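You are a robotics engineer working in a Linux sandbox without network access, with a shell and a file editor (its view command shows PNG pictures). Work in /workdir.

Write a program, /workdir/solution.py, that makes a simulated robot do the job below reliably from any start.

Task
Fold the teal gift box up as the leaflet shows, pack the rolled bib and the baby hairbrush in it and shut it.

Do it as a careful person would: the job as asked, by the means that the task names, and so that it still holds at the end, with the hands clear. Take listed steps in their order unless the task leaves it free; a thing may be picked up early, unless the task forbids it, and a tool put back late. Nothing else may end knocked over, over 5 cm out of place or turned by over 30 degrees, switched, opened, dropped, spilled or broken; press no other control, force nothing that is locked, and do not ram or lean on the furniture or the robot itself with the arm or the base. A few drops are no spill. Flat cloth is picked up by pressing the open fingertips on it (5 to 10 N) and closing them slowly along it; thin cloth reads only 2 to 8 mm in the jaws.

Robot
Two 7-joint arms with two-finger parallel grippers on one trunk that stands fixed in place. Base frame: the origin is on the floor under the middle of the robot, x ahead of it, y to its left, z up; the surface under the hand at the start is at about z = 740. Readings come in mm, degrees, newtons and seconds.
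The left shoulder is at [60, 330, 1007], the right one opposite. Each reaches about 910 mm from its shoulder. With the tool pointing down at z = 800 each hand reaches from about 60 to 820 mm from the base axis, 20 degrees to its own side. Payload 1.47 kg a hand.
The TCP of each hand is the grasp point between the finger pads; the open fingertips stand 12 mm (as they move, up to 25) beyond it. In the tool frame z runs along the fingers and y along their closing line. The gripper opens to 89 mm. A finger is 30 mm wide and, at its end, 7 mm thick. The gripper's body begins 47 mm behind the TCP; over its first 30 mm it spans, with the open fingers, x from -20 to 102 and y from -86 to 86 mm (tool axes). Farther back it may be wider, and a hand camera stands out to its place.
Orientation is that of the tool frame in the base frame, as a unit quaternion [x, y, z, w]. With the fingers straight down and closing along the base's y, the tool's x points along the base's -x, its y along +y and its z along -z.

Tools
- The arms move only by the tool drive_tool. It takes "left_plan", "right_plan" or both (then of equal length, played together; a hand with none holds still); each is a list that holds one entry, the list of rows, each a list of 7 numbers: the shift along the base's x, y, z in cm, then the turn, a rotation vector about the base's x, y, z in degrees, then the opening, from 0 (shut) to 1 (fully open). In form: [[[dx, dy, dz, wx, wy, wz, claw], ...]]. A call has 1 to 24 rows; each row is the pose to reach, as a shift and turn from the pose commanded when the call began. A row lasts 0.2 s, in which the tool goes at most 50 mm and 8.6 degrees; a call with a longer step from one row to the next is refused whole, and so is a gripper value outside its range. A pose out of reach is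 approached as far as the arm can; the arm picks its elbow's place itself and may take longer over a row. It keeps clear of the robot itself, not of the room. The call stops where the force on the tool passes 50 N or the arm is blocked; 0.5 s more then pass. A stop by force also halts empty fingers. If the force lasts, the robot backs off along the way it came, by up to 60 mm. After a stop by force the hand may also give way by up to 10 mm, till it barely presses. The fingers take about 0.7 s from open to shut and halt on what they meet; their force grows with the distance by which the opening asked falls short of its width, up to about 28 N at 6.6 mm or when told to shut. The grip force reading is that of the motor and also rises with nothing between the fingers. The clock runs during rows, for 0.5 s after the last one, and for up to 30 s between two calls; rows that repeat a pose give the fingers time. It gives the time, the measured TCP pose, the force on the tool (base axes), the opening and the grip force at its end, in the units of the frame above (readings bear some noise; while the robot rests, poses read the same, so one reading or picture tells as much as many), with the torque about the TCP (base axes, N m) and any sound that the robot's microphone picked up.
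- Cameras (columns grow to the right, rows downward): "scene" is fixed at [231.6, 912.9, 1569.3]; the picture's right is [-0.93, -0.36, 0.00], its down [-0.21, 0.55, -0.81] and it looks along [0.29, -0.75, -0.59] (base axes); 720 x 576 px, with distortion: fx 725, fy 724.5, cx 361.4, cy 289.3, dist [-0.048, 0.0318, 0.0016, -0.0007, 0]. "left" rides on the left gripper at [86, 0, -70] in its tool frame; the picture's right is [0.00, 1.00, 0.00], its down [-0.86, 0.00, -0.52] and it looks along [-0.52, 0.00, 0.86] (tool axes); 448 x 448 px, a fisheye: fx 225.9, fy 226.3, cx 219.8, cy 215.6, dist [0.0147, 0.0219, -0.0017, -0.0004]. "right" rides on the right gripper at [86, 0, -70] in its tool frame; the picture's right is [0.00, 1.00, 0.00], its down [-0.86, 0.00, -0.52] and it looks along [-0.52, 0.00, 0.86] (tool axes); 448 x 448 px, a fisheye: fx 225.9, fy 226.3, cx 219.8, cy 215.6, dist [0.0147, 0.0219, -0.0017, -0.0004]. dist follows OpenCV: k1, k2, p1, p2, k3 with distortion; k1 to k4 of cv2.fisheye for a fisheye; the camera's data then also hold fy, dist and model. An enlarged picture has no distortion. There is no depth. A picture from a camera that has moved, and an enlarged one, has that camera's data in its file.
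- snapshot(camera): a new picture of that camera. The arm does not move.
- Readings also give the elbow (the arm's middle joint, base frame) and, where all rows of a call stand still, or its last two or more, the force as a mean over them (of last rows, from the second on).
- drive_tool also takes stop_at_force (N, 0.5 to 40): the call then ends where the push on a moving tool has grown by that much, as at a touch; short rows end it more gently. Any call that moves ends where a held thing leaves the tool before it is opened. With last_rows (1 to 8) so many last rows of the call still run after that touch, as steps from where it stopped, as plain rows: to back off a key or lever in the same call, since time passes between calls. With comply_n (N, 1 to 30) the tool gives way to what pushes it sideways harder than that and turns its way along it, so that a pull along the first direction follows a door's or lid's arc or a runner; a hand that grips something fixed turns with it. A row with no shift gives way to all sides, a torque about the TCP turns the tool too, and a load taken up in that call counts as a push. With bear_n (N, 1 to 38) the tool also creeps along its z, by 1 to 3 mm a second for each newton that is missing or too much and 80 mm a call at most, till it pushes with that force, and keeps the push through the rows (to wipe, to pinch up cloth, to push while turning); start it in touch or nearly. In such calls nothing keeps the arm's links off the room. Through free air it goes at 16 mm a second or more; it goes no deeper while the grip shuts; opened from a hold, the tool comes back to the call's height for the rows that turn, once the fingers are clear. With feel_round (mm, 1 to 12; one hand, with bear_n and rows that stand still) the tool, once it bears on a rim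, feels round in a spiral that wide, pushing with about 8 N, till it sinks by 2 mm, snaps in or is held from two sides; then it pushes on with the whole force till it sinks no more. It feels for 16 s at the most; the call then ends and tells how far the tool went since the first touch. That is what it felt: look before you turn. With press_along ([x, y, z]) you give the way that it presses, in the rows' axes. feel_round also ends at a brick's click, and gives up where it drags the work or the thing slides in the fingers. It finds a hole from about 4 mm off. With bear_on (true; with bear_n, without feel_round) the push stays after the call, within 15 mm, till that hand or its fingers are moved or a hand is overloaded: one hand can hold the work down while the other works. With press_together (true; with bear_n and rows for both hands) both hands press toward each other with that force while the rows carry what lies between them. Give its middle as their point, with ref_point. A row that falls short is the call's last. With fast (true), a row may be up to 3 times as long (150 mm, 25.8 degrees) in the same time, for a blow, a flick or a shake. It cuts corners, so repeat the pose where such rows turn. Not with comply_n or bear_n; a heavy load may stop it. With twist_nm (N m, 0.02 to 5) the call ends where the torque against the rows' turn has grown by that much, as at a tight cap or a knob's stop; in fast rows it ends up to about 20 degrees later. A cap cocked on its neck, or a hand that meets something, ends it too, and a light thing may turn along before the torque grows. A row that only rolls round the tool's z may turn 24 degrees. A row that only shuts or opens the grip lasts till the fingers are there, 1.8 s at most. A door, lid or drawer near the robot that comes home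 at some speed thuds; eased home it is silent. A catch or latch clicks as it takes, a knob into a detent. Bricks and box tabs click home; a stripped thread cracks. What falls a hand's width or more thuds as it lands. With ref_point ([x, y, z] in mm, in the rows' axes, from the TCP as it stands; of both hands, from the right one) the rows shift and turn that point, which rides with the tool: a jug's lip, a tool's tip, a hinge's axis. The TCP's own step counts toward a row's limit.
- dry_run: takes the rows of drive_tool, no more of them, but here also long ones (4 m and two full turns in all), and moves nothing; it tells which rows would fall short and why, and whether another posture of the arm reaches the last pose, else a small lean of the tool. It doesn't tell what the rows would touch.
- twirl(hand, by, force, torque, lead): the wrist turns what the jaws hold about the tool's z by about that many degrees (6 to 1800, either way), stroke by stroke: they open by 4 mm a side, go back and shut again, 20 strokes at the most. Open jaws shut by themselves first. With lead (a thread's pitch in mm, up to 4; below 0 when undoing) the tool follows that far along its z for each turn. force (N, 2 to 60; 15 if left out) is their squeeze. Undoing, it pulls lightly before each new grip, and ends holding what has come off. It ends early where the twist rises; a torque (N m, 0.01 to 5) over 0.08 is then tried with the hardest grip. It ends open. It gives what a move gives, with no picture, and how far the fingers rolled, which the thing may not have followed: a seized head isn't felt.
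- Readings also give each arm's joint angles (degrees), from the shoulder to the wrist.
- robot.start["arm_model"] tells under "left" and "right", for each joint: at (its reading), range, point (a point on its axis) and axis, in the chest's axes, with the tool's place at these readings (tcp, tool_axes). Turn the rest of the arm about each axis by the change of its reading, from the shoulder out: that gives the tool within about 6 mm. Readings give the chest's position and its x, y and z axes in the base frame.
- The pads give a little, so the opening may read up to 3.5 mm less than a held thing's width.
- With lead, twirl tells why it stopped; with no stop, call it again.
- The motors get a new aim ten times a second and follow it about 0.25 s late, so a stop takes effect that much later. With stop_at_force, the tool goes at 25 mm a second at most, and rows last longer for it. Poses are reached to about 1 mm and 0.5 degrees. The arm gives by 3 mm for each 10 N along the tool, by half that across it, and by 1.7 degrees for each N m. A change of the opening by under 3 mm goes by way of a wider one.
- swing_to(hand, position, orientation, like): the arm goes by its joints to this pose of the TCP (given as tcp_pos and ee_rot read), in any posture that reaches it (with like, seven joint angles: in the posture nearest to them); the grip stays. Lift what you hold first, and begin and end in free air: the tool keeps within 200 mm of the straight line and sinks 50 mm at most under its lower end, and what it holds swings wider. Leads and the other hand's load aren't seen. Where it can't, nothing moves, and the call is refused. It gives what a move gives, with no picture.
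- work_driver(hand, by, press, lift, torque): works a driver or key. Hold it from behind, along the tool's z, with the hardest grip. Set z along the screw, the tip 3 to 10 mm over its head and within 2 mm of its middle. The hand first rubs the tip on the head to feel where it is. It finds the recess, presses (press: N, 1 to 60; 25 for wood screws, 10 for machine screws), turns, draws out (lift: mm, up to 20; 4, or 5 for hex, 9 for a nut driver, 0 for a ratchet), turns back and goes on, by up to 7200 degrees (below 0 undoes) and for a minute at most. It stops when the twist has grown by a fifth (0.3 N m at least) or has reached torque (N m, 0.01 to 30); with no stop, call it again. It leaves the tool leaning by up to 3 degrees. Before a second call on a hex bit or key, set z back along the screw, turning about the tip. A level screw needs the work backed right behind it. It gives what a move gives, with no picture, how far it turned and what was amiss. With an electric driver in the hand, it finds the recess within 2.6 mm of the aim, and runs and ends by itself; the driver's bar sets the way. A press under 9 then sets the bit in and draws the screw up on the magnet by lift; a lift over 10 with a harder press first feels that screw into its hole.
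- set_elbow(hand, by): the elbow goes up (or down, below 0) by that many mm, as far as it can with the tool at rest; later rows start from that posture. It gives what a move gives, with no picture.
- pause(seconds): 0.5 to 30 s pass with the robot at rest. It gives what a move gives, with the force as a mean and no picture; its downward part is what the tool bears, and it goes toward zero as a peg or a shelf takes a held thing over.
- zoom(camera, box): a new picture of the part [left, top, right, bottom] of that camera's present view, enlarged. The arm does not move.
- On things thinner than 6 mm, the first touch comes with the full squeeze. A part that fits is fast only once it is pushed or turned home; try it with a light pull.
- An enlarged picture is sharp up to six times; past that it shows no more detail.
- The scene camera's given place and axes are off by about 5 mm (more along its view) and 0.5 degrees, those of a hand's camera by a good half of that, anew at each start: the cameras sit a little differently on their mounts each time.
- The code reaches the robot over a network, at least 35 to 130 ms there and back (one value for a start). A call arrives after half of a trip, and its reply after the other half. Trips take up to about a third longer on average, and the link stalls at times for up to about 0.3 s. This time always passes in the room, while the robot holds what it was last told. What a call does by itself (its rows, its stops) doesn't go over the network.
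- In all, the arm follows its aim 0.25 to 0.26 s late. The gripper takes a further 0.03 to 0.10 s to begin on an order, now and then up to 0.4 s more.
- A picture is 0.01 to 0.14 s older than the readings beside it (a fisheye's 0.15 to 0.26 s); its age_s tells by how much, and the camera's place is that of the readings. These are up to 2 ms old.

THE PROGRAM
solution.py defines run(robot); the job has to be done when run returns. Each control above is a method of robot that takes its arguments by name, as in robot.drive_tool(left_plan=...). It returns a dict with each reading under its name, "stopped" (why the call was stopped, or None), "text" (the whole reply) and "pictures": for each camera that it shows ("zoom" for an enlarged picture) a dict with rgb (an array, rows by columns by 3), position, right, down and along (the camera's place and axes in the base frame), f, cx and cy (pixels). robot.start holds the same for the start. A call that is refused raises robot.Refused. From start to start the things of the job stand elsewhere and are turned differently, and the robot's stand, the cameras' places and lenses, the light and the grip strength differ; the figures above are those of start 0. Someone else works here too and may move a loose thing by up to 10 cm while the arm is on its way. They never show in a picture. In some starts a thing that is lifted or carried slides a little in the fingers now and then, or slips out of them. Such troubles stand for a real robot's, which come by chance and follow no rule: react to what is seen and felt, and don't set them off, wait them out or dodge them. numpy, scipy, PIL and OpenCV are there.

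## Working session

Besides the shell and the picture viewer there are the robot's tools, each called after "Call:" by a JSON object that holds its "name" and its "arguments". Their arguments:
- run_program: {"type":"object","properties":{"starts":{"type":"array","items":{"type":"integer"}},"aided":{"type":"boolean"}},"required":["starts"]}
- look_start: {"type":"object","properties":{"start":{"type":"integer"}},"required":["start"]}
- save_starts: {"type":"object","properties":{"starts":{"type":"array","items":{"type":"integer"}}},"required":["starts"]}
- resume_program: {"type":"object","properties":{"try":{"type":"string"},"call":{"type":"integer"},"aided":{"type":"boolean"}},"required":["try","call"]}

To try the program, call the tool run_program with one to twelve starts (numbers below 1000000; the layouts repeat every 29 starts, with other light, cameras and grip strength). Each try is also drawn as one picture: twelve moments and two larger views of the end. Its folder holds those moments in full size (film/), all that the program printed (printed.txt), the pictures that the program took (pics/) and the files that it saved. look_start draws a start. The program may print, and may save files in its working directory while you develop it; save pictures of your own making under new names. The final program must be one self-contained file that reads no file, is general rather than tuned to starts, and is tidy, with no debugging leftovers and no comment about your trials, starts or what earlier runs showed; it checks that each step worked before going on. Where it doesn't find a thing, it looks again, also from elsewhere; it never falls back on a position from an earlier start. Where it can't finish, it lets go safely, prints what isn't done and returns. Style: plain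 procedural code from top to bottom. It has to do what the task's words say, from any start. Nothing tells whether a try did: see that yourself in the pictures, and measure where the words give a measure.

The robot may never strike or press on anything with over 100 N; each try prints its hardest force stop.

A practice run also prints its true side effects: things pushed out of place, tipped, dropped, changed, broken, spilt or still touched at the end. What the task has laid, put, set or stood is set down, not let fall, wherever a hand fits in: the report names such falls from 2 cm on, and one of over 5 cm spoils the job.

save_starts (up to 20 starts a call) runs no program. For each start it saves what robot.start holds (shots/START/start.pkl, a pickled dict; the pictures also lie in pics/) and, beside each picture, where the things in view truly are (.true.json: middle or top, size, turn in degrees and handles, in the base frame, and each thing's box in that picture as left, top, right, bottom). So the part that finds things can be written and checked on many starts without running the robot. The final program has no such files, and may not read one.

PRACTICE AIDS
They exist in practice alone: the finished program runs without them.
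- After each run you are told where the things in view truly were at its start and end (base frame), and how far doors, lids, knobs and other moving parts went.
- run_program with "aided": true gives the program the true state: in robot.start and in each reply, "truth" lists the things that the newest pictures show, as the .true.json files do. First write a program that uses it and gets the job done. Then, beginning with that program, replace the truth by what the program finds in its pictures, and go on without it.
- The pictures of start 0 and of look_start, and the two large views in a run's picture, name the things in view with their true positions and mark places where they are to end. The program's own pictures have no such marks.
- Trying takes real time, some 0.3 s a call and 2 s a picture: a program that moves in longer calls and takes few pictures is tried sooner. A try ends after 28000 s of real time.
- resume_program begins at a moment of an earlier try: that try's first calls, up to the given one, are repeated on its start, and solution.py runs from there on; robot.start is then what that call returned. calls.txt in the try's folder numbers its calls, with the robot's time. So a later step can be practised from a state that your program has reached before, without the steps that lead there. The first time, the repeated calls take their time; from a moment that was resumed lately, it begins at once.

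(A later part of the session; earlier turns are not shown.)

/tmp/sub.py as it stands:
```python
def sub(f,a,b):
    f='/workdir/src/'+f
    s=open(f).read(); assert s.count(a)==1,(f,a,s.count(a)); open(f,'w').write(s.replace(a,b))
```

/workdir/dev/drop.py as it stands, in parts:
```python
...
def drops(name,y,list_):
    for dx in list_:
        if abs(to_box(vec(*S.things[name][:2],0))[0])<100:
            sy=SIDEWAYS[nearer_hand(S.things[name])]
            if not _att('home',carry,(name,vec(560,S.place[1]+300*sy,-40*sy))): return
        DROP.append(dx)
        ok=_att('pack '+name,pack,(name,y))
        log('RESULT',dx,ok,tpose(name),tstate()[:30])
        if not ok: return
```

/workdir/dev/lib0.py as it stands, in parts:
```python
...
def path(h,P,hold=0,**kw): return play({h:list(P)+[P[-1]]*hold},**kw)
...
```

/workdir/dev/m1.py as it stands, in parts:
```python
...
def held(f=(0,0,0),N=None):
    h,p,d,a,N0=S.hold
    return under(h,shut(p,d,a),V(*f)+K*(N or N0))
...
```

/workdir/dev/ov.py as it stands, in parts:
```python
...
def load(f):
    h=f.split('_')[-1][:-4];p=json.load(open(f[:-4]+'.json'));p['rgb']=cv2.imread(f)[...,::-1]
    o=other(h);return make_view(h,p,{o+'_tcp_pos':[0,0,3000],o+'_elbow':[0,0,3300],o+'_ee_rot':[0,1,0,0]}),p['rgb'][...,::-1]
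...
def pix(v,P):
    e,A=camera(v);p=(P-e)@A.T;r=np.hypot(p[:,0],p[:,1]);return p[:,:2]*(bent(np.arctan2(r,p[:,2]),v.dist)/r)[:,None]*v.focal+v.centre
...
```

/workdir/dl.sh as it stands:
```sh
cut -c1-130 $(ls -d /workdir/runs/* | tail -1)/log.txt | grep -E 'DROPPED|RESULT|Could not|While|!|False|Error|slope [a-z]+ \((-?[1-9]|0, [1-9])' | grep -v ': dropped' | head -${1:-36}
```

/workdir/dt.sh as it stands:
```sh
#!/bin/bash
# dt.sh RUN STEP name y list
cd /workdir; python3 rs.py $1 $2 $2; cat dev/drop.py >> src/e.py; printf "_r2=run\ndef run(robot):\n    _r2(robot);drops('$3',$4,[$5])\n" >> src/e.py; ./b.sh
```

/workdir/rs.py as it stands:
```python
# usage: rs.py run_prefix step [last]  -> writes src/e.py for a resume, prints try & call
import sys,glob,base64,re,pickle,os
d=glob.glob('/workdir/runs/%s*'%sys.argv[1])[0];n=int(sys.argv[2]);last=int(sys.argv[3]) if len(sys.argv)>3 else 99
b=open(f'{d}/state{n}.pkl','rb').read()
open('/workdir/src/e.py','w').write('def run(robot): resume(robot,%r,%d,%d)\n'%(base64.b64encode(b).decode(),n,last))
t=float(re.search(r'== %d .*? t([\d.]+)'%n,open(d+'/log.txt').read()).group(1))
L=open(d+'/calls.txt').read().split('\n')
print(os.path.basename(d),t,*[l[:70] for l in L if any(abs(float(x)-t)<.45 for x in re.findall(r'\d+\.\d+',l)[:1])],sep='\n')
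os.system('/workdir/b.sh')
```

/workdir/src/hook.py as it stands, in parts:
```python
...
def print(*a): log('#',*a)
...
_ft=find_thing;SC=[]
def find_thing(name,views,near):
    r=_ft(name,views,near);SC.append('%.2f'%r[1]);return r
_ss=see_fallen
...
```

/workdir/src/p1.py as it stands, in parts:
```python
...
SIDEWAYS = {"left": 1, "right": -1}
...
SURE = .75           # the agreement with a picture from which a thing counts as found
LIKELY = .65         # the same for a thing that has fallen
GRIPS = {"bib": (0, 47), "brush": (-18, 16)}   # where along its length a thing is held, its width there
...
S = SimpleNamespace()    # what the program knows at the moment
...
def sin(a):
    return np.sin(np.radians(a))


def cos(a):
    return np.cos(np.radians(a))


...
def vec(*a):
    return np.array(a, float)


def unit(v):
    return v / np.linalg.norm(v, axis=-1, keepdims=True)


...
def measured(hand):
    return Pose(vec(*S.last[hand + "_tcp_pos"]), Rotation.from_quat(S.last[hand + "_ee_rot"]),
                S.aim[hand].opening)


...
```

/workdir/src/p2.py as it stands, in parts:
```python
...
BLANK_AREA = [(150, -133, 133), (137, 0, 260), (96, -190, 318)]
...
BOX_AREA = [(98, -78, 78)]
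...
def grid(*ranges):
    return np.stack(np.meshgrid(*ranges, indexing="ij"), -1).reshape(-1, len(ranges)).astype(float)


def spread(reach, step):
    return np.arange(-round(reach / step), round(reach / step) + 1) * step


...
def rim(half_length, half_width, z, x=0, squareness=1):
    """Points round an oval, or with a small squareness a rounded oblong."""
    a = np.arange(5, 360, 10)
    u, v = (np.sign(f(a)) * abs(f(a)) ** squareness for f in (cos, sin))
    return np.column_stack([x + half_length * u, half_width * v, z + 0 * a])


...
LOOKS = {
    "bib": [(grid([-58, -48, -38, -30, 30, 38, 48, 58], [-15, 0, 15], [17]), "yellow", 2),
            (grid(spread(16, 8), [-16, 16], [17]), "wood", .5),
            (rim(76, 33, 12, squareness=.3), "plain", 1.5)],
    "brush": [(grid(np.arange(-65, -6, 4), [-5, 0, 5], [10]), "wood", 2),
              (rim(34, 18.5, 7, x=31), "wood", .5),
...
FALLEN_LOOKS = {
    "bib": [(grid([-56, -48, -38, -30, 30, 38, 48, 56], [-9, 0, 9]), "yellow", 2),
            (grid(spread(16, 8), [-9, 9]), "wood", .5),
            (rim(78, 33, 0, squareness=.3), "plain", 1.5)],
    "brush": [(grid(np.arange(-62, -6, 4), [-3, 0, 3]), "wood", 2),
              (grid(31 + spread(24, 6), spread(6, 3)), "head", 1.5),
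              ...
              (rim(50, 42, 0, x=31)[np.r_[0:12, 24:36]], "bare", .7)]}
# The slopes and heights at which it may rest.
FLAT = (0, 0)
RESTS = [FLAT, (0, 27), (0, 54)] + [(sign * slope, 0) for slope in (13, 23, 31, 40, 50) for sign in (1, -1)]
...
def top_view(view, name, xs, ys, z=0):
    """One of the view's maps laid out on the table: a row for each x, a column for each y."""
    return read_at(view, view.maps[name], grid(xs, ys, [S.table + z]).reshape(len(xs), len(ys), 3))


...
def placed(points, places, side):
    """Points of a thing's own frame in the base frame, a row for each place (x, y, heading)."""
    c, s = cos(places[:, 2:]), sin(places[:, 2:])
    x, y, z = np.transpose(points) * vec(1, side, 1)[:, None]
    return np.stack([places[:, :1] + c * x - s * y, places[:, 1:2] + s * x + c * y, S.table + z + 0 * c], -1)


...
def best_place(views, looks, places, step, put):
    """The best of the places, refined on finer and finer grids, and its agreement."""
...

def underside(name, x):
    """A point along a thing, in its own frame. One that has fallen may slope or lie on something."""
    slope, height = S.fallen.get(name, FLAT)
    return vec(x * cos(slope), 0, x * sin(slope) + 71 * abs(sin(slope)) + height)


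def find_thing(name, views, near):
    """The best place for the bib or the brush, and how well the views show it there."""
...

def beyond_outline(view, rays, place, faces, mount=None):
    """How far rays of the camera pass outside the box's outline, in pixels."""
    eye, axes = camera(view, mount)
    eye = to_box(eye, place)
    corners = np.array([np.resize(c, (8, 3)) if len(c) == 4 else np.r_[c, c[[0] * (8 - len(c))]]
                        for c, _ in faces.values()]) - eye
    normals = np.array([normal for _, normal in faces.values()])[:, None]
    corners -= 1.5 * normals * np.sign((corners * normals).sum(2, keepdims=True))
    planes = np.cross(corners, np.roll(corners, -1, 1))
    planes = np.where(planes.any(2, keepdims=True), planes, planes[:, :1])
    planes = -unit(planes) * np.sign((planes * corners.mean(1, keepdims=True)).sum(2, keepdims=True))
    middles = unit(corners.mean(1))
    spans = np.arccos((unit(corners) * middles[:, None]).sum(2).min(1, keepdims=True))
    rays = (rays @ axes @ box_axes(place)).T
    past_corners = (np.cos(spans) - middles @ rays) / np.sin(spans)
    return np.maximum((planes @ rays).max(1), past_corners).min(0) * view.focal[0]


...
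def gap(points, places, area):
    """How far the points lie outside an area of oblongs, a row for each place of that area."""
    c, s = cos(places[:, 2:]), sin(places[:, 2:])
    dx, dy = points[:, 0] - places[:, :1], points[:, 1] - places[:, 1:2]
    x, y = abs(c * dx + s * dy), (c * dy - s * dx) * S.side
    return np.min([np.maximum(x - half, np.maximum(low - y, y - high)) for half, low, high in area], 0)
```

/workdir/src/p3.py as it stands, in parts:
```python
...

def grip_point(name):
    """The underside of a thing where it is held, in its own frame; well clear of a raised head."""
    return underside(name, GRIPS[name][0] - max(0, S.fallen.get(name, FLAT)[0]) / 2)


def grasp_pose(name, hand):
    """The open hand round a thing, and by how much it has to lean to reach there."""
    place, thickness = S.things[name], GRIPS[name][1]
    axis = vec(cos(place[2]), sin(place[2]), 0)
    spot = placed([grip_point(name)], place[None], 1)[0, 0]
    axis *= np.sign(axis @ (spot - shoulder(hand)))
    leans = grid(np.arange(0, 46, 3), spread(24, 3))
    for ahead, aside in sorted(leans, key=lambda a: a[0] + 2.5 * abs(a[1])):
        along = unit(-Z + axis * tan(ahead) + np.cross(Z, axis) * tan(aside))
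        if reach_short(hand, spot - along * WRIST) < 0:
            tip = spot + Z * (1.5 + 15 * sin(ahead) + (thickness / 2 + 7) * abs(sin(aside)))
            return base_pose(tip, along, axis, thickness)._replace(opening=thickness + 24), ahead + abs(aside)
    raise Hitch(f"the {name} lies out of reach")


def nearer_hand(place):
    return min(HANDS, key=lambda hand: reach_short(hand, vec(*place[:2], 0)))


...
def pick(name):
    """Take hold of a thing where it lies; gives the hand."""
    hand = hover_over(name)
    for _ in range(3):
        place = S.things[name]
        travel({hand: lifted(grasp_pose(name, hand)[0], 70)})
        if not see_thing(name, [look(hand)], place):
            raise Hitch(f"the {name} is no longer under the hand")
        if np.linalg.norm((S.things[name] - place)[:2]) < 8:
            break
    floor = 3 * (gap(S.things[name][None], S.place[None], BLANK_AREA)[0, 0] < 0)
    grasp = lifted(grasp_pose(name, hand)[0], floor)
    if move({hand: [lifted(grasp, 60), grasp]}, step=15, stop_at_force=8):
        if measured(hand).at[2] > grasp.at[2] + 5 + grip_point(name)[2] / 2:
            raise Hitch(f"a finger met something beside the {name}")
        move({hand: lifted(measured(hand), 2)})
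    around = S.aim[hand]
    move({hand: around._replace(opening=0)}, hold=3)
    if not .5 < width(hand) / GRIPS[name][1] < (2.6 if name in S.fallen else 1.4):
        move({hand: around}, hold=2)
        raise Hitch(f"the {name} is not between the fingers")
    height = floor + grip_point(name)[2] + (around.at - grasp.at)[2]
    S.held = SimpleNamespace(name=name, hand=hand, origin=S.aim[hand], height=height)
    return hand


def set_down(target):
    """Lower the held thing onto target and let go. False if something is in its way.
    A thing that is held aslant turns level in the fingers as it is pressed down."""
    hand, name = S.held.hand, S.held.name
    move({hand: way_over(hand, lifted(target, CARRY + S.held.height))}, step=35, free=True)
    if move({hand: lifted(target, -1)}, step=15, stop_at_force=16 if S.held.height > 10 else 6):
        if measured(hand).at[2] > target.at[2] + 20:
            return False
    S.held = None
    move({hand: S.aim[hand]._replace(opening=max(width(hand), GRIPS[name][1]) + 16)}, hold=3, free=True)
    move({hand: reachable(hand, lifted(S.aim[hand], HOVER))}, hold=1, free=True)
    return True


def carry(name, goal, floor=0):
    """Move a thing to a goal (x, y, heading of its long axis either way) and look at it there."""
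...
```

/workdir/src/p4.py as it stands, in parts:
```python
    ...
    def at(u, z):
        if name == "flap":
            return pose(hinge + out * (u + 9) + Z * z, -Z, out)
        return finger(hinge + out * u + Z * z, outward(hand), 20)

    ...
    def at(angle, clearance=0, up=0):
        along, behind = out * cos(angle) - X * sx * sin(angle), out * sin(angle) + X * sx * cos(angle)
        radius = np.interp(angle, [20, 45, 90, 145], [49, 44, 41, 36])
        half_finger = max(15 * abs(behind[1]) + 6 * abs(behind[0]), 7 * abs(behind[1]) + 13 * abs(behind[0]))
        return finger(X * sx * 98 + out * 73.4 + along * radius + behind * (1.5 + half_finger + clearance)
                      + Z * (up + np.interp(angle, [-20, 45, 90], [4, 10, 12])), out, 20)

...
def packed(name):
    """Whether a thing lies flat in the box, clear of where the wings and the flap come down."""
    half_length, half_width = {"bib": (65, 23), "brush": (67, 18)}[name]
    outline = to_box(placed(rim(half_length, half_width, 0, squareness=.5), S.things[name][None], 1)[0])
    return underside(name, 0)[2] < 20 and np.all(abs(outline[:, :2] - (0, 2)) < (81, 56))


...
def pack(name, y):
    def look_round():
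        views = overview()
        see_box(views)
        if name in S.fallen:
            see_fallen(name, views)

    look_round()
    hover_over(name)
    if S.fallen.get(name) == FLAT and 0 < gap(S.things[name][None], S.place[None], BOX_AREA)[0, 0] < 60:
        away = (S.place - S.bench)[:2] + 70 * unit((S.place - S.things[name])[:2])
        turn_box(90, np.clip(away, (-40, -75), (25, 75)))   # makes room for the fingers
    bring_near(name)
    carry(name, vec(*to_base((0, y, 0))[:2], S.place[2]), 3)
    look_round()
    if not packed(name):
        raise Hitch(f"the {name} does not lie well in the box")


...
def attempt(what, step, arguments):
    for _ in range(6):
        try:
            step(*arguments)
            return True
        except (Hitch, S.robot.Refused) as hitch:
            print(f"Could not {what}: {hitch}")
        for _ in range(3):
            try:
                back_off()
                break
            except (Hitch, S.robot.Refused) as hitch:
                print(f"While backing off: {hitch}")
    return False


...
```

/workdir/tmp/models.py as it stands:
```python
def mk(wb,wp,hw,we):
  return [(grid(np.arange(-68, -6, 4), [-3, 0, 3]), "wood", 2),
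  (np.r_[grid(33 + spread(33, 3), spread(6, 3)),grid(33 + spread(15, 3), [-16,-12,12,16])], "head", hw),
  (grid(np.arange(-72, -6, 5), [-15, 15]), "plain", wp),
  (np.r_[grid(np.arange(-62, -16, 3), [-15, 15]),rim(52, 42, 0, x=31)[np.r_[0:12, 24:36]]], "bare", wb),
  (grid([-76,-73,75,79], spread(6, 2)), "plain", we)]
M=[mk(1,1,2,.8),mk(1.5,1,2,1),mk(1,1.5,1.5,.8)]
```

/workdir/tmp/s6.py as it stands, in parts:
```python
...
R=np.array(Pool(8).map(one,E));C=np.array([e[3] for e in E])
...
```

```bash
cd /workdir; sed -i 's/\[np.r_\[0:12, 24:36\]\]\]/[np.r_[0:12, 24:36], :2]]/' tmp/models.py; python3 -W ignore tmp/s6.py 2>&1 | tail -16
```

```text
model 0
  up    n 57 along med 3 p90 4 max 20 | across med 3 max 136 | head max 30 | score min 0.84 med 0.91
  side  n 58 along med 6 p90 16 max 22 | across med 5 max 9 | head max 8 | score min 0.74 med 0.86
  back  n 15 along med 7 p90 9 max 9 | across med 0 max 5 | head max 6 | score min 0.72 med 0.99
  lean  n 38 along med 5 p90 13 max 19 | across med 1 max 12 | head max 18 | score min 0.79 med 0.90
model 1
  up    n 57 along med 3 p90 4 max 20 | across med 3 max 136 | head max 29 | score min 0.80 med 0.89
  side  n 58 along med 6 p90 12 max 22 | across med 5 max 9 | head max 8 | score min 0.72 med 0.86
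  back  n 15 along med 7 p90 9 max 12 | across med 0 max 6 | head max 13 | score min 0.69 med 0.99
  lean  n 38 along med 4 p90 13 max 19 | across med 1 max 12 | head max 18 | score min 0.78 med 0.88
model 2
  up    n 57 along med 3 p90 4 max 21 | across med 3 max 135 | head max 30 | score min 0.82 med 0.92
  side  n 58 along med 6 p90 10 max 22 | across med 5 max 9 | head max 9 | score min 0.76 med 0.88
  back  n 15 along med 7 p90 9 max 10 | across med 1 max 5 | head max 6 | score min 0.66 med 0.99
  lean  n 38 along med 5 p90 13 max 38 | across med 2 max 6 | head max 15 | score min 0.81 med 0.89
```

```bash
cd /workdir; sed -i 's/^M=.*/M=[mk(1.5,1,2,1)]/' tmp/models.py; cat > tmp/s7.py <<'EOF'
exec(open('/workdir/tmp/s6.py').read())
tiles=[]
for j in np.argsort(-np.hypot(R[:,0,0],R[:,0,1]))[:4]:
    f,t,tilt,cls=E[j];v,rgb=load(f);FALLEN_LOOKS['brush']=M[0];S.fallen['brush']=FLAT
    p,sc=find_thing('brush',[v],t);print(f,t,p,sc,cls);im=np.ascontiguousarray(rgb)
    for q,col in ((t,(0,255,0)),(p,(0,0,255))):
        a=pix(v,placed([(-68,0,15),(68,0,15)],q[None],1)[0]).astype(int);cv2.arrowedLine(im,tuple(a[0]),tuple(a[1]),col,1)
    tiles.append(im[:340,50:400])
cv2.imwrite('/workdir/tmp/a.png',np.hstack(tiles))
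EOF
python3 -W ignore tmp/s7.py | tail -4
```

```text
/workdir/runs/078_start27/pics/374_right.png [ 566.  -327.    29.7] [ 617.8 -453.6  181.6] 0.8450478 up
/workdir/runs/078_start27/pics/384_right.png [ 566.  -327.    30.5] [ 617.  -452.9  181.3] 0.8267762 up
/workdir/runs/077_start27/pics/374_right.png [ 567.  -328.    29.6] [ 618.  -453.6  181.2] 0.8487208 up
/workdir/runs/077_start27/pics/384_right.png [ 567.  -328.    29.8] [ 617.4 -453.   181. ] 0.8303713 up
```

View /workdir/tmp/a.png

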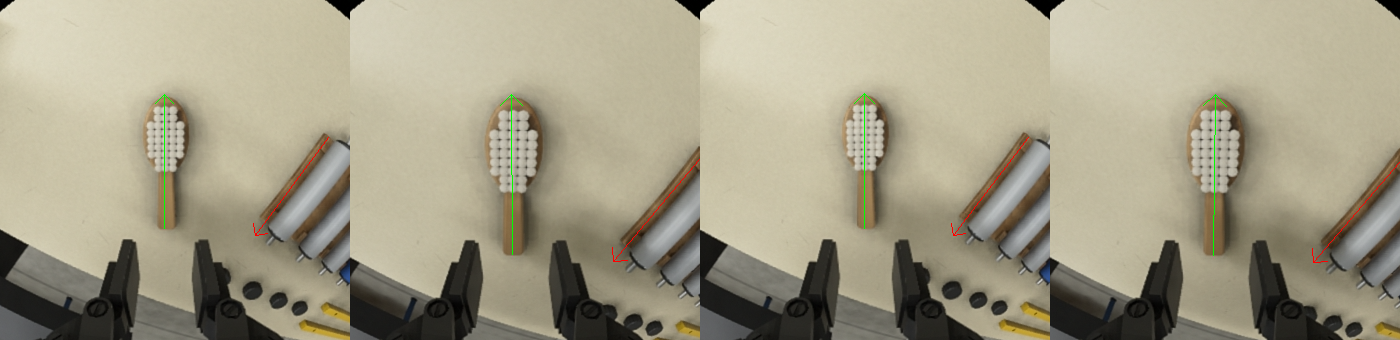

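```bash
cd /workdir; cat > /tmp/e8.py <<'EOF'
import sys; sys.path.insert(0,'/tmp')
from sub import sub
s=open('/workdir/src/p2.py').read()
a=s.index('def underside(');b=s.index('def beyond_outline(')
s=s[:a]+'''def underside(rest, x):
    """The point under a thing at x along it, in its own frame, for its slope and height."""
    slope, height = rest
    return vec(x * cos(slope), 0, x * sin(slope) + 71 * abs(sin(slope)) + height)


def find_thing(name, views, near, rest):
    """The best place for the bib or the brush, and how well the views show it there.
    rest: how it rests if it has fallen, else None."""
    def put(points, places, view):
        if not rest:
            return placed(points, places, 1)
        middle, ahead = (placed([underside(rest, x) + Z * 15], places, 1) for x in (0, 1))
        across = unit(np.cross(ahead - middle, middle - view.eye))
        return middle + points[:, :1] * (ahead - middle) + points[:, 1:2] * across

    xs, ys = np.arange(250, 1050, 4), np.arange(-700, 700, 4)
    warm = np.max([top_view(view, "warm", xs, ys, underside(rest or FLAT, 0)[2] + 10) for view in views], 0)
    seeds = grid(xs[::3], ys[::3])[cv2.dilate(warm, np.ones((5, 5)))[::3, ::3].ravel() > .7]
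    if near is not None:
        seeds = seeds[np.linalg.norm(seeds - near[:2], axis=1) < 170]
    if rest:
        seeds = seeds[np.linalg.norm(seeds[:, None] - S.clutter[:, :2], axis=2).min(1, initial=99) > 30]
    if not len(seeds):
        return None, 0
    places = np.array([(*seed, heading) for seed in seeds for heading in range(0, 360, 12)])
    return best_place(views, (FALLEN_LOOKS if rest else LOOKS)[name], places, vec(12, 12, 12), put)


def see_thing(name, views, near=None):
    """Note where a thing is; False if no view shows it."""
    known = S.fallen.get(name)
    for rest in (None, FLAT) if known == FLAT else (known,):
        place, score = max((find_thing(name, [view], near, rest) for view in views), key=lambda found: found[1])
        if score > (LIKELY if rest else SURE):
            S.things[name] = place
            return True
    return False


def see_fallen(name, views):
    """Views from two sides tell how a thing rests that has fallen by the box."""
    found = {rest: find_thing(name, views, S.things[name], rest) for rest in RESTS}
    rest = max(RESTS, key=lambda rest: found[rest][1] - .04 * (rest != FLAT))
    S.fallen[name] = FLAT
    if found[rest][1] > LIKELY:
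        S.fallen[name], S.things[name] = rest, found[rest][0]


'''+s[b:]
a=s.index('    "brush": [(grid(np.arange(-62, -6, 4)');b=s.index('# The slopes and heights')
s=s[:a]+'''    "brush": [(grid(np.arange(-68, -6, 4), [-3, 0, 3]), "wood", 2),
              (np.r_[grid(33 + spread(33, 3), spread(6, 3)), grid(33 + spread(15, 3), [-16, -12, 12, 16])],
               "head", 2),
              (grid(np.arange(-72, -6, 5), [-15, 15]), "plain", 1),
              (grid([-76, -73, 75, 79], spread(6, 2)), "plain", .8),
              (np.r_[grid(np.arange(-62, -16, 3), [-15, 15]), rim(52, 42, 0, x=31)[np.r_[0:12, 24:36], :2]],
               "bare", 1)]}
'''+s[b:]
open('/workdir/src/p2.py','w').write(s)
sub('p1.py','LIKELY = .65 ','LIKELY = .7  ')
sub('p3.py','''    return underside(name, GRIPS[name][0] - max(0, S.fallen.get(name, FLAT)[0]) / 2)
''','''    rest = S.fallen.get(name, FLAT)
    return underside(rest, GRIPS[name][0] - max(0, rest[0]) / 2)
''')
sub('p4.py','return underside(name, 0)[2] < 20 and np.all(abs(outline[:, :2] - (0, 2)) < (81, 56))','return grip_point(name)[2] < 22 and np.all(abs(outline[:, :2] - (0, 2)) < (85, 56))')
sub('hook.py','''def find_thing(name,views,near):
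    r=_ft(name,views,near)''','''def find_thing(name,views,near,rest):
    r=_ft(name,views,near,rest)''')
EOF
python3 /tmp/e8.py; ./dt.sh 070_start27 16 brush -26 75,95,105,60,85,120,70 >/dev/null
```

```text
(no output)
```

Call:
{"name": "resume_program", "arguments": {"try": "070_start27", "call": 311, "aided": true}}

```text
start 27: the program ran to its end; ended at 1561 s after 499 calls; force stops 0; side effects: none; picture: runs/083_start27/film.png
truly, at the start (base frame, mm): teal gift box middle [597.0, 54.0, 741.0], turned -27.0 degrees; rolled bib middle [492.0, 385.0, 753.0], turned 168.0 degrees; teal gift box inside top [598.0, 55.0, 743.0], turned -27.0 degrees; baby hairbrush middle [696.0, -206.0, 752.0], turned 130.0 degrees; teal gift box left lid wing middle [590.0, 287.0, 741.0], turned to 0.0 degrees (shut 90.0, open 0.0); teal gift box left back ear middle [534.0, 201.0, 741.0], turned to 0.0 degrees (shut 90.0, open 0.0); teal gift box right front ear middle [660.0, -94.0, 741.0], turned to -0.0 degrees (shut 90.0, open 0.0); teal gift box lid middle [689.0, 233.0, 741.0], turned to 0.0 degrees (shut 90.0, open 0.0); teal gift box back wall middle [644.0, 146.0, 741.0], turned to -0.0 degrees (shut 90.0, open 0.0); teal gift box inner wall middle [523.0, -91.0, 741.0], turned to -0.0 degrees (shut 90.0, open 0.0); teal gift box lid flap middle [731.0, 316.0, 741.0], turned to 0.0 degrees (shut 90.0, open 0.0); teal gift box wall top middle [536.0, -65.0, 741.0], turned to -0.0 degrees (shut 90.0, open 0.0); teal gift box front wall middle [550.0, -38.0, 741.0], turned to -0.0 degrees (shut 90.0, open 0.0); teal gift box left side middle [487.0, 110.0, 741.0], turned to 0.0 degrees (shut 90.0, open 0.0); teal gift box right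 side middle [706.0, -3.0, 741.0], turned to 0.0 degrees (shut 90.0, open 0.0); teal gift box right lid wing middle [790.0, 184.0, 741.0], turned to 0.0 degrees (shut 90.0, open 0.0)
truly, at the end (base frame, mm): teal gift box middle [549.0, -19.0, 741.0], turned 81.0 degrees; rolled bib middle [511.0, -21.0, 756.0], turned 82.0 degrees; teal gift box inside top [548.0, -18.0, 743.0], turned 81.0 degrees; baby hairbrush middle [579.0, -13.0, 760.0], turned -99.0 degrees; teal gift box right lid wing middle [391.0, 97.0, 826.0], turned to 95.2 degrees (shut 90.0, open 0.0); teal gift box left lid wing middle [363.0, -83.0, 827.0], turned to 89.7 degrees (shut 90.0, open 0.0); teal gift box left side middle [535.0, -113.0, 768.0], turned to 91.4 degrees (shut 90.0, open 0.0); teal gift box lid flap middle [309.0, 18.0, 867.0], turned to 58.3 degrees (shut 90.0, open 0.0); teal gift box right back ear middle [489.0, 59.0, 768.0], turned to 93.5 degrees (shut 90.0, open 0.0); teal gift box left back ear middle [469.0, -74.0, 767.0], turned to 94.8 degrees (shut 90.0, open 0.0); teal gift box right side middle [564.0, 77.0, 768.0], turned to 89.1 degrees (shut 90.0, open 0.0); teal gift box lid middle [369.0, 9.0, 808.0], turned to -0.8 degrees (shut 90.0, open 0.0); teal gift box wall top middle [622.0, -30.0, 795.0], turned to 88.4 degrees (shut 90.0, open 0.0); teal gift box back wall middle [451.0, -4.0, 756.0], turned to 32.5 degrees (shut 90.0, open 0.0); teal gift box inner wall middle [618.0, -29.0, 769.0], turned to 90.8 degrees (shut 90.0, open 0.0); teal gift box front wall middle [625.0, -30.0, 768.0], turned to 89.5 degrees (shut 90.0, open 0.0)
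truly, parts that move: teal gift box left lid wing turns from 90 (shut) to 0 (open) degrees: 0 at the start, 0 to 89.7 on the way, 89.7 at the end; teal gift box left back ear turns from 90 (shut) to 0 (open) degrees: 0 at the start, 0 to 95 on the way, 94.8 at the end; teal gift box right front ear turns from 90 (shut) to 0 (open) degrees: -0 at the start, -0 to 89.6 on the way, 89.6 at the end; teal gift box lid turns from 90 (shut) to 0 (open) degrees: 0 at the start, -0.9 to 0 on the way, -0.8 at the end; teal gift box back wall turns from 90 (shut) to 0 (open) degrees: -0 at the start, -0 to 35.3 on the way, 32.5 at the end; teal gift box inner wall turns from 90 (shut) to 0 (open) degrees: -0 at the start, -0 to 93.1 on the way, 90.8 at the end; teal gift box lid flap turns from 90 (shut) to 0 (open) degrees: 0 at the start, 0 to 58.4 on the way, 58.3 at the end; teal gift box wall top turns from 90 (shut) to 0 (open) degrees: -0 at the start, -0 to 88.4 on the way, 88.4 at the end
```

```bash
cd /workdir; bash dl.sh
```

```text
DROPPED at 75 centre [ -86.5 -105.6   43. ] yaw -66 tilt 118
  slope brush (-31, 0) [650.4 -51.9   5.7] 0.52 0.49 0.45 0.49 0.56 0.60 0.68 0.64 0.73 0.48 0.57 0.50 0.52
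RESULT 75 True centre [ 10.1 -25.2  20. ] yaw 4 tilt 90 |box 0 1 1 y0.6 t0 fw=90 wt=86
DROPPED at 95 centre [117.9 -16.7  46. ] yaw -10 tilt 118
  slope brush (-31, 0) [601.8 165.2  83.2] 0.52 0.58 0.54 0.53 0.59 0.54 0.77 0.68 0.89 0.72 0.82 0.56 0.59
# Could not pack brush: the brush met something on its way down
  slope brush (-23, 0) [602.4 164.1  84.2] 0.55 0.64 0.52 0.56 0.64 0.67 0.81 0.68 0.81 0.66 0.66 0.55 0.62
RESULT 95 True centre [  2.1 -22.2  20. ] yaw 1 tilt 90 |box 0 1 1 y0.5 t0 fw=90 wt=87
DROPPED at 105 centre [110.1  17.9  43. ] yaw 42 tilt 138
RESULT 105 True centre [ -2.3 -25.8  15. ] yaw -1 tilt 180 |box -0 1 1 y0.2 t0 fw=90 wt=8
DROPPED at 60 centre [-50.9 -36.8  36. ] yaw -11 tilt 159
  slope brush (-23, 0) [577.6 -73.2  71.3] 0.63 0.71 0.54 0.59 0.83 0.58 0.87 0.53 0.77 0.56 0.66 0.56 0.62
RESULT 60 True centre [  8.5 -26.3  15. ] yaw 0 tilt 180 |box -1 1 1 y0.0 t0 fw=90 wt=8
DROPPED at 85 centre [-70.8 -34.3  41. ] yaw -19 tilt 152
  slope brush (-23, 0) [574.6 -93.2  65.1] 0.53 0.60 0.57 0.54 0.64 0.57 0.78 0.54 0.73 0.56 0.58 0.51 0.55
# Could not pack brush: the brush does not lie well in the box
RESULT 85 True centre [ 10.9 -24.1  15. ] yaw 2 tilt 180 |box 0 1 1 y-0.1 t0 fw=90 wt=8
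DROPPED at 120 centre [-186.2  -75.4   16. ] yaw -51 tilt 115
RESULT 120 True centre [  0.2 -20.8  20. ] yaw -0 tilt 90 |box -0 1 1 y-0.0 t0 fw=90 wt=
DROPPED at 70 centre [-58.1 -30.   44. ] yaw -10 tilt 95
  slope brush (-23, 0) [574.6 -84.   76.4] 0.59 0.69 0.61 0.61 0.73 0.64 0.80 0.63 0.79 0.70 0.72 0.63 0.62
RESULT 70 True centre [  9.4 -27.3  20. ] yaw -0 tilt 90 |box -1 1 1 y-0.2 t0 fw=90 wt=
```

```bash
cd /workdir; cp -r src /tmp/src_083; ./dt.sh 070_start8 15 bib 28 60,95,75,110,45,85,130
```

```text
05:50:03
070_start8
509.7
259 509.7 s drive_tool
260 509.8 s snapshot
05:50:03
```

Call:
{"name": "resume_program", "arguments": {"try": "070_start8", "call": 260, "aided": true}}

```text
start 8: the program ran to its end; ended at 755 s after 139 calls; force stops 0; side effects: none; picture: runs/084_start8/film.png
truly, at the start (base frame, mm): teal gift box middle [615.0, 3.0, 741.0], turned 30.0 degrees; rolled bib middle [571.0, 394.0, 753.0], turned -66.0 degrees; teal gift box inside top [614.0, 4.0, 743.0], turned 30.0 degrees; baby hairbrush middle [564.0, -323.0, 752.0], turned 150.0 degrees; teal gift box left lid wing middle [415.0, 123.0, 741.0], turned to 0.0 degrees (shut 90.0, open 0.0); teal gift box lid flap middle [467.0, 258.0, 741.0], turned to 0.0 degrees (shut 90.0, open 0.0); teal gift box lid middle [514.0, 177.0, 741.0], turned to -0.0 degrees (shut 90.0, open 0.0); teal gift box left back ear middle [457.0, 30.0, 741.0], turned to 0.0 degrees (shut 90.0, open 0.0); teal gift box back wall middle [563.0, 92.0, 741.0], turned to -0.0 degrees (shut 90.0, open 0.0); teal gift box right lid wing middle [609.0, 236.0, 741.0], turned to 0.0 degrees (shut 90.0, open 0.0); teal gift box left front ear middle [560.0, -148.0, 741.0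], turned to -0.0 degrees (shut 90.0, open 0.0); teal gift box left side middle [508.0, -59.0, 741.0], turned to 0.0 degrees (shut 90.0, open 0.0); teal gift box right back ear middle [670.0, 153.0, 741.0], turned to 0.0 degrees (shut 90.0, open 0.0); teal gift box front wall middle [667.0, -86.0, 741.0], turned to -0.0 degrees (shut 90.0, open 0.0); teal gift box wall top middle [682.0, -112.0, 741.0], turned to -0.0 degrees (shut 90.0, open 0.0); teal gift box inner wall middle [696.0, -138.0, 741.0], turned to -0.0 degrees (shut 90.0, open 0.0)
truly, at the end (base frame, mm): teal gift box middle [566.0, -48.0, 741.0], turned 92.0 degrees; rolled bib middle [534.0, -39.0, 756.0], turned -92.0 degrees; teal gift box inside top [564.0, -48.0, 743.0], turned 92.0 degrees; baby hairbrush middle [580.0, -322.0, 752.0], turned 149.0 degrees; teal gift box left lid wing middle [396.0, -146.0, 827.0], turned to 89.9 degrees (shut 90.0, open 0.0); teal gift box left side middle [570.0, -145.0, 768.0], turned to 89.1 degrees (shut 90.0, open 0.0); teal gift box left back ear middle [497.0, -118.0, 768.0], turned to 93.9 degrees (shut 90.0, open 0.0); teal gift box wall top middle [640.0, -45.0, 795.0], turned to 87.4 degrees (shut 90.0, open 0.0); teal gift box lid middle [384.0, -54.0, 809.0], turned to -1.1 degrees (shut 90.0, open 0.0); teal gift box inner wall middle [636.0, -45.0, 769.0], turned to 91.9 degrees (shut 90.0, open 0.0); teal gift box back wall middle [467.0, -51.0, 756.0], turned to 33.2 degrees (shut 90.0, open 0.0); teal gift box lid flap middle [324.0, -57.0, 869.0], turned to 57.8 degrees (shut 90.0, open 0.0); teal gift box front wall middle [643.0, -45.0, 768.0], turned to 89.5 degrees (shut 90.0, open 0.0); teal gift box right back ear middle [490.0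, 16.0, 767.0], turned to 89.3 degrees (shut 90.0, open 0.0); teal gift box right lid wing middle [389.0, 37.0, 827.0], turned to 92.8 degrees (shut 90.0, open 0.0); teal gift box right side middle [563.0, 48.0, 768.0], turned to 91.4 degrees (shut 90.0, open 0.0)
truly, parts that move: teal gift box left lid wing turns from 90 (shut) to 0 (open) degrees: 0 at the start, 0 to 156.9 on the way, 89.9 at the end; teal gift box lid flap turns from 90 (shut) to 0 (open) degrees: 0 at the start, -0.1 to 104.1 on the way, 57.8 at the end; teal gift box lid turns from 90 (shut) to 0 (open) degrees: -0 at the start, -2.4 to 8 on the way, -1.1 at the end; teal gift box left back ear turns from 90 (shut) to 0 (open) degrees: 0 at the start, -12.6 to 163.3 on the way, 93.9 at the end; teal gift box back wall turns from 90 (shut) to 0 (open) degrees: -0 at the start, -0.1 to 83.9 on the way, 33.2 at the end; teal gift box right lid wing turns from 90 (shut) to 0 (open) degrees: 0 at the start, 0 to 161.8 on the way, 92.8 at the end; teal gift box left front ear turns from 90 (shut) to 0 (open) degrees: -0 at the start, -12.6 to 143.1 on the way, 89.6 at the end; teal gift box left side turns from 90 (shut) to 0 (open) degrees: 0 at the start, 0 to 140.7 on the way, 89.1 at the end
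```

```bash
cd /workdir; bash dl.sh
```

```text
DROPPED at 60 centre [51.5 17.9 45. ] yaw 3 tilt 28
  find brush False [ 560.3 -325.1  328.5]  0.32 err [-3.7 -2.1] -1 tilt 0
  slope bib (31, 0) [536.9   2.8  95.4] 0.33 0.51 0.44 0.50 0.50 0.71 0.71 0.84 0.84 0.63 0.63 0.78 0.78
  slope bib (13, 0) [540.3 -40.3  92.5] 0.72 0.69 0.50 0.81 0.81 0.54 0.54 0.62 0.62 0.64 0.64 0.42 0.42
RESULT 60 True centre [14.5 28.9 16. ] yaw -1 tilt 0 |box -1 0 1 y0.1 t0 fw=90 wt=8
# Could not home: a finger met something beside the bib
# Could not home: the bib met something on its way down
# Could not home: the bib met something on its way down
# Could not home: the bib met something on its way down
# Could not home: the bib met something on its way down
# Could not home: a hand was stopped in row 2 (right hand): the held thing left the tool; the commanded pose is now the measured o
  find brush False [ 560.3 -325.1  328.5]  0.59 err [-19.7  -3.1] -0 tilt 0
```

```bash
cd /workdir; awk '/DROPPED at 60/{f=1} f' runs/084*/verbose.txt | grep -E 'find bib|slope|pick|set_down|Could|!' | sed -E 's/\|box.*//; s/\|[FL] -?[23][0-9][0-9][^|]*//' | cut -c1-150 | head -36
```

```text
set_down:1679 t537|L 61.2 19.7 141.1 F 0 0 -1 w76.9|held 51 18 45 t28 g0 
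set_down:1680 t539|L 61.0 19.8 132.8 F -0 0 0|held 51 18 45 t28 g18 
# Could not pack bib: dropped
  find bib True [548.1   8.6 270.7] (0, 0) 0.80 err [ 5.1 -3.4] -4 tilt 28
  slope bib (31, 0) [536.9   2.8  95.4] 0.33 0.51 0.44 0.50 0.50 0.71 0.71 0.84 0.84 0.63 0.63 0.78 0.78
  find bib True [537.2   5.   94.2] (31, 0) 1.00 err [-5.8 -7. ] -1 tilt 28
  find bib True [537.    5.1  94.6] (31, 0) 1.00 err [-6.  -6.9] -0 tilt 28
pick:849 t564|L 30.1 22.7 107.1 F 1 1 -0 w71.1 
  find bib True [536.    9.9  95.7] (31, 0) 1.00 err [-7.  -2.1] 1 tilt 28
pick:856 t568|L 36.6 24.5 37.4 F -0 -0 -1 w71.1 
pick:861 t569|L 35.4 23.8 34.7 F -0 1 4 w48.0 
set_down:874 t573|L -11.8 28.5 102.9 F 0 -0 -1 w48.0|held 4 27 114 t29 g22 
set_down:875 t578|L -13.6 25.5 11.6 F 2 1 9 w46.4|held 4 25 17 t10 g19 
set_down:879 t580|L -13.5 25.2 14.9 F 0 -1 -0 w63.3 
set_down:880 t581|L -13.3 28.6 116.8 F -1 1 -1 w63.3 
  find bib True [542.3 -29.4  91.1] (0, 0) 0.99 err [2.3 6.6] 0 tilt 0
  slope bib (13, 0) [540.3 -40.3  92.5] 0.72 0.69 0.50 0.81 0.81 0.54 0.54 0.62 0.62 0.64 0.64 0.42 0.42
  find bib True [539.8 -33.8 271.4] (13, 0) 0.99 err [-0.2  2.2] 0 tilt 0
pick:849 t602|F 24.6 27.8 92.2 F 0 0 -0 w71.6
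  find bib True [538.6 -31.2 272.9] (13, 0) 0.94 err [-1.4  4.8] 2 tilt 0
pick:856 t605|F 25.3 31.8 41.9 F -1 -0 3 w72.1
# Could not home: a finger met something beside the bib
  find bib True [538.4 -31.2 274.6] (13, 0) 0.95 err [-0.6  3.8] 4 tilt 0
pick:849 t614|F 25.0 31.3 90.8 F 0 1 -1 w71.5
  find bib True [538.6 -30.9 272.2] (13, 0) 0.95 err [-0.4  4.1] 1 tilt 0
pick:856 t618|F 26.4 29.3 25.1 F 1 0 -0 w71.5
pick:861 t620|F 26.4 29.6 19.8 F -0 0 -0 w44.5
set_down:874 t625|L 351.7 58.1 239.5 F -0 1 1|held -302 23 84 t1 g22 
set_down:875 t628|L 352.0 58.3 239.7 F 0 0 -0|held -302 20 38 t1 g22 
# Could not home: the bib met something on its way down
set_down:874 t632|F 24.7 30.9 103.5 F 0 1 -0 w44.0|held 13 30 100 t1 g22 
set_down:875 t636|F 26.9 28.1 19.7 F 0 2 4 w44.0|held 16 28 16 t1 g22 
set_down:879 t638|F 26.9 28.1 23.1 F -0 0 0 w63.4
set_down:880 t640|F 26.3 27.8 130.8 F 1 -0 -1 w63.4
  find bib True [539.7 -30.  270.3] (13, 0) 0.95 err [-1.3  4. ] -2 tilt 0
pick:849 t647|F 26.0 29.7 91.8 F 1 -1 1 w71.2
```

```bash
cd /workdir; cat > /tmp/e9.py <<'EOF'
import sys; sys.path.insert(0,'/tmp')
from sub import sub
s=open('/workdir/src/p3.py').read()
a=s.index('def grip_point(');b=s.index('def grasp_pose(')
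s=s[:a]+'''def outside(name, area):
    """How far a thing's middle lies outside an area round the box."""
    return gap(S.things[name][None], S.place[None], area)[0, 0]


def grip_point(name):
    """Where the fingertips go by a thing, in its own frame: clear of a raised head and of the box's ears."""
    place, rest = S.things[name], S.fallen.get(name, FLAT)
    x = GRIPS[name][0] - max(0, rest[0]) / 2
    if name == "bib" and outside(name, BOX_AREA) < 0:
        x = np.clip((S.place - place) @ vec(cos(place[2]), sin(place[2]), 0), -25, 25)
    x, _, z = underside(rest, x)
    return vec(x, 0, max(0, z - 8))


'''+s[b:]
open('/workdir/src/p3.py','w').write(s)
sub('p3.py','floor = 3 * (gap(S.things[name][None], S.place[None], BLANK_AREA)[0, 0] < 0)','floor = 3 * (outside(name, BOX_AREA if S.locked else BLANK_AREA) < 0)')
sub('p3.py','grasp.at[2] + 5 + grip_point(name)[2] / 2','grasp.at[2] + 5 + min(30, grip_point(name)[2])')
sub('p3.py','stop_at_force=16 if S.held.height > 10 else 6','stop_at_force=16 if name in S.fallen else 6')
sub('p3.py','if measured(hand).at[2] > target.at[2] + 20:','if measured(hand).at[2] > target.at[2] + 20 + S.held.height / 3:')
sub('p4.py','''    return grip_point(name)[2] < 22 and np.all(abs(outline[:, :2] - (0, 2)) < (85, 56))''','''    return underside(S.fallen.get(name, FLAT), 0)[2] < 20 and np.all(abs(outline[:, :2] - (0, 2)) < (85, 56))''')
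sub('p4.py','''    if S.fallen.get(name) == FLAT and 0 < gap(S.things[name][None], S.place[None], BOX_AREA)[0, 0] < 60:
''','''    if S.failures > 1 and packed(name):
        return
    if S.fallen.get(name) == FLAT and 0 < outside(name, BOX_AREA) < 60:
''')
sub('p4.py','''    for _ in range(6):
        try:''','''    for S.failures in range(6):
        try:''')
s=open('/workdir/dev/drop.py').read()
s=s.replace("sy=SIDEWAYS[nearer_hand(S.things[name])]","sy=SIDEWAYS[nearer_hand(S.things[name])]\n            if name=='bib' and sy<0: sy=.55*sy")
open('/workdir/dev/drop.py','w').write(s)
EOF
python3 /tmp/e9.py; python3 - <<'EOF'
s=open('/workdir/dev/drop.py').read()
s=s.replace("\n            if name=='bib' and sy<0: sy=.55*sy","")
s+='''
def clear_brush():
    carry('brush',vec(720,-300,90-0))
'''
s=s.replace("vec(560,S.place[1]+300*sy,-40*sy)","vec(560,S.place[1]+300*sy,-40*sy) if name=='brush' or sy>0 else vec(500,-220,0)")
open('/workdir/dev/drop.py','w').write(s)
EOF
./dt.sh 070_start8 15 bib 28 28,95,75,110,45,85,130 > /dev/null
```

```text
(no output)
```

Call:
{"name": "resume_program", "arguments": {"try": "070_start8", "call": 260, "aided": true}}

```text
start 8: the program ran to its end; ended at 1034 s after 294 calls; force stops 0; side effects: none; picture: runs/085_start8/film.png
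truly, at the start (base frame, mm): teal gift box middle [615.0, 3.0, 741.0], turned 30.0 degrees; rolled bib middle [571.0, 394.0, 753.0], turned -66.0 degrees; teal gift box inside top [614.0, 4.0, 743.0], turned 30.0 degrees; baby hairbrush middle [564.0, -323.0, 752.0], turned 150.0 degrees; teal gift box left lid wing middle [415.0, 123.0, 741.0], turned to 0.0 degrees (shut 90.0, open 0.0); teal gift box lid flap middle [467.0, 258.0, 741.0], turned to 0.0 degrees (shut 90.0, open 0.0); teal gift box lid middle [514.0, 177.0, 741.0], turned to -0.0 degrees (shut 90.0, open 0.0); teal gift box left back ear middle [457.0, 30.0, 741.0], turned to 0.0 degrees (shut 90.0, open 0.0); teal gift box back wall middle [563.0, 92.0, 741.0], turned to -0.0 degrees (shut 90.0, open 0.0); teal gift box right lid wing middle [609.0, 236.0, 741.0], turned to 0.0 degrees (shut 90.0, open 0.0); teal gift box left front ear middle [560.0, -148.0, 741.0], turned to -0.0 degrees (shut 90.0, open 0.0); teal gift box left side middle [508.0, -59.0, 741.0], turned to 0.0 degrees (shut 90.0, open 0.0); teal gift box right back ear middle [670.0, 153.0, 741.0], turned to 0.0 degrees (shut 90.0, open 0.0); teal gift box front wall middle [667.0, -86.0, 741.0], turned to -0.0 degrees (shut 90.0, open 0.0); teal gift box wall top middle [682.0, -112.0, 741.0], turned to -0.0 degrees (shut 90.0, open 0.0); teal gift box inner wall middle [696.0, -138.0, 741.0], turned to -0.0 degrees (shut 90.0, open 0.0)
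truly, at the end (base frame, mm): teal gift box middle [562.0, -38.0, 741.0], turned 92.0 degrees; rolled bib middle [521.0, -120.0, 797.0], turned -138.0 degrees; teal gift box inside top [561.0, -38.0, 743.0], turned 92.0 degrees; baby hairbrush middle [564.0, -323.0, 752.0], turned 150.0 degrees; teal gift box left lid wing middle [396.0, -137.0, 831.0], turned to 90.0 degrees (shut 90.0, open 0.0); teal gift box left side middle [567.0, -135.0, 768.0], turned to 89.0 degrees (shut 90.0, open 0.0); teal gift box left back ear middle [493.0, -108.0, 768.0], turned to 91.2 degrees (shut 90.0, open 0.0); teal gift box right lid wing middle [388.0, 46.0, 831.0], turned to 92.8 degrees (shut 90.0, open 0.0); teal gift box lid flap middle [325.0, -48.0, 874.0], turned to 57.8 degrees (shut 90.0, open 0.0); teal gift box right side middle [558.0, 59.0, 768.0], turned to 89.0 degrees (shut 90.0, open 0.0); teal gift box lid middle [383.0, -45.0, 812.0], turned to -0.5 degrees (shut 90.0, open 0.0); teal gift box wall top middle [636.0, -35.0, 795.0], turned to 87.3 degrees (shut 90.0, open 0.0); teal gift box right back ear middle [488.0, 27.0, 768.0], turned to 94.0 degrees (shut 90.0, open 0.0); teal gift box back wall middle [464.0, -42.0, 757.0], turned to 34.7 degrees (shut 90.0, open 0.0); teal gift box inner wall middle [632.0, -35.0, 769.0], turned to 91.9 degrees (shut 90.0, open 0.0); teal gift box front wall middle [639.0, -35.0, 768.0], turned to 89.5 degrees (shut 90.0, open 0.0)
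truly, parts that move: teal gift box left lid wing turns from 90 (shut) to 0 (open) degrees: 0 at the start, 0 to 90 on the way, 90 at the end; teal gift box lid flap turns from 90 (shut) to 0 (open) degrees: 0 at the start, 0 to 57.8 on the way, 57.8 at the end; teal gift box lid turns from 90 (shut) to 0 (open) degrees: -0 at the start, -0.5 to -0 on the way, -0.5 at the end; teal gift box left back ear turns from 90 (shut) to 0 (open) degrees: 0 at the start, 0 to 94.1 on the way, 91.2 at the end; teal gift box back wall turns from 90 (shut) to 0 (open) degrees: -0 at the start, -0 to 35.6 on the way, 34.7 at the end; teal gift box right lid wing turns from 90 (shut) to 0 (open) degrees: 0 at the start, 0 to 92.8 on the way, 92.8 at the end; teal gift box left front ear turns from 90 (shut) to 0 (open) degrees: -0 at the start, -0 to 89.6 on the way, 89.6 at the end; teal gift box left side turns from 90 (shut) to 0 (open) degrees: 0 at the start, 0 to 89 on the way, 89 at the end
```

```bash
cd /workdir; bash dl.sh 60 | grep -v 'find brush'
```

```text
DROPPED at 28 centre [25.6 20.9 16. ] yaw 7 tilt 0
  slope bib (13, 0) [535.  -16.9  99.9] 0.72 0.65 0.47 0.79 0.79 0.50 0.50 0.54 0.54 0.62 0.62 0.49 0.49
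  slope bib (13, 0) [530.  -36.2 270.9] 0.72 0.72 0.52 0.80 0.80 0.58 0.58 0.70 0.70 0.68 0.68 0.46 0.46
RESULT 28 True centre [-1.5 27.7 16. ] yaw -1 tilt 0 |box -0 1 1 y-0.0 t0 fw=90 wt=
DROPPED at 95 centre [-80.7  45.4  57. ] yaw -50 tilt 45
  find bib False [ 525.4 -122.1   39.4] (0, 0) 0.43 0.53 err [ 4.4 -2.1] -3 tilt 45
  find bib False [ 520.5 -120.6   38.2] (0, 0) 0.44 0.59 err [-0.5 -0.6] -4 tilt 45
  find bib False [ 520.4 -120.5  218.5] (0, 0) 0.43 0.58 err [-0.6 -0.5] -3 tilt 45
  find bib False [ 521.1 -121.8   38.6] (0, 0) 0.42 0.58 err [ 0.1 -1.8] -3 tilt 45
  find bib False [ 520.8 -121.7   38.7] (0, 0) 0.42 0.59 err [-0.2 -1.7] -3 tilt 45
# Could not pack bib: the bib could not be made out
  find bib False [ 520.3 -120.5   39.1] (0, 0) 0.41 0.56 err [-0.7 -0.5] -3 tilt 45
  find bib False [ 521.1 -121.3   38.8] (0, 0) 0.42 0.57 err [ 0.1 -1.3] -3 tilt 45
  find bib False [ 520.6 -120.9   38.6] (0, 0) 0.43 0.58 err [-0.4 -0.9] -3 tilt 45
  find bib False [ 520.7 -120.3  218.5] (0, 0) 0.43 0.58 err [-0.3 -0.3] -4 tilt 45
  find bib False [ 520.7 -121.3   38.9] (0, 0) 0.44 0.59 err [-0.3 -1.3] -3 tilt 45
# Could not pack bib: the bib could not be made out
  find bib False [ 521.4 -121.4   38.5] (0, 0) 0.43 0.58 err [ 0.4 -1.4] -3 tilt 45
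  find bib False [ 520.2 -120.1  219.2] (0, 0) 0.45 0.57 err [-0.8 -0.1] -3 tilt 45
  find bib False [ 520.  -120.5  218.5] (0, 0) 0.43 0.57 err [-1.  -0.5] -3 tilt 45
  find bib False [ 521.1 -121.1   38.9] (0, 0) 0.42 0.56 err [ 0.1 -1.1] -3 tilt 45
  find bib False [ 520.4 -121.1   38.2] (0, 0) 0.43 0.58 err [-0.6 -1.1] -4 tilt 45
# Could not pack bib: the bib could not be made out
  find bib False [ 520.8 -120.3   38. ] (0, 0) 0.44 0.58 err [-0.2 -0.3] -4 tilt 45
  find bib False [ 520.6 -120.7  218.7] (0, 0) 0.43 0.58 err [-0.4 -0.7] -3 tilt 45
  find bib False [ 520.7 -121.    38.1] (0, 0) 0.43 0.56 err [-0.3 -1. ] -4 tilt 45
  find bib False [ 519.9 -120.3   35.4] (0, 0) 0.44 0.58 err [-1.1 -0.3] -7 tilt 45
  find bib False [ 520.2 -121.1  218.8] (0, 0) 0.41 0.57 err [-0.8 -1.1] -3 tilt 45
# Could not pack bib: the bib could not be made out
  find bib False [ 520.3 -120.2  219.1] (0, 0) 0.42 0.56 err [-0.7 -0.2] -3 tilt 45
  find bib False [ 519.7 -121.   218.5] (0, 0) 0.42 0.58 err [-1.3 -1. ] -3 tilt 45
  find bib False [ 521.2 -121.4  218.2] (0, 0) 0.41 0.56 err [ 0.2 -1.4] -4 tilt 45
  find bib False [ 520.2 -120.5  219.1] (0, 0) 0.43 0.56 err [-0.8 -0.5] -3 tilt 45
  find bib False [ 520.9 -120.8   38.2] (0, 0) 0.43 0.57 err [-0.1 -0.8] -4 tilt 45
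# Could not pack bib: the bib could not be made out
RESULT 95 False centre [-80.9  45.   57. ] yaw -50 tilt 45 |box -0 1 1 y0.0 t0 fw=90 wt=8
```

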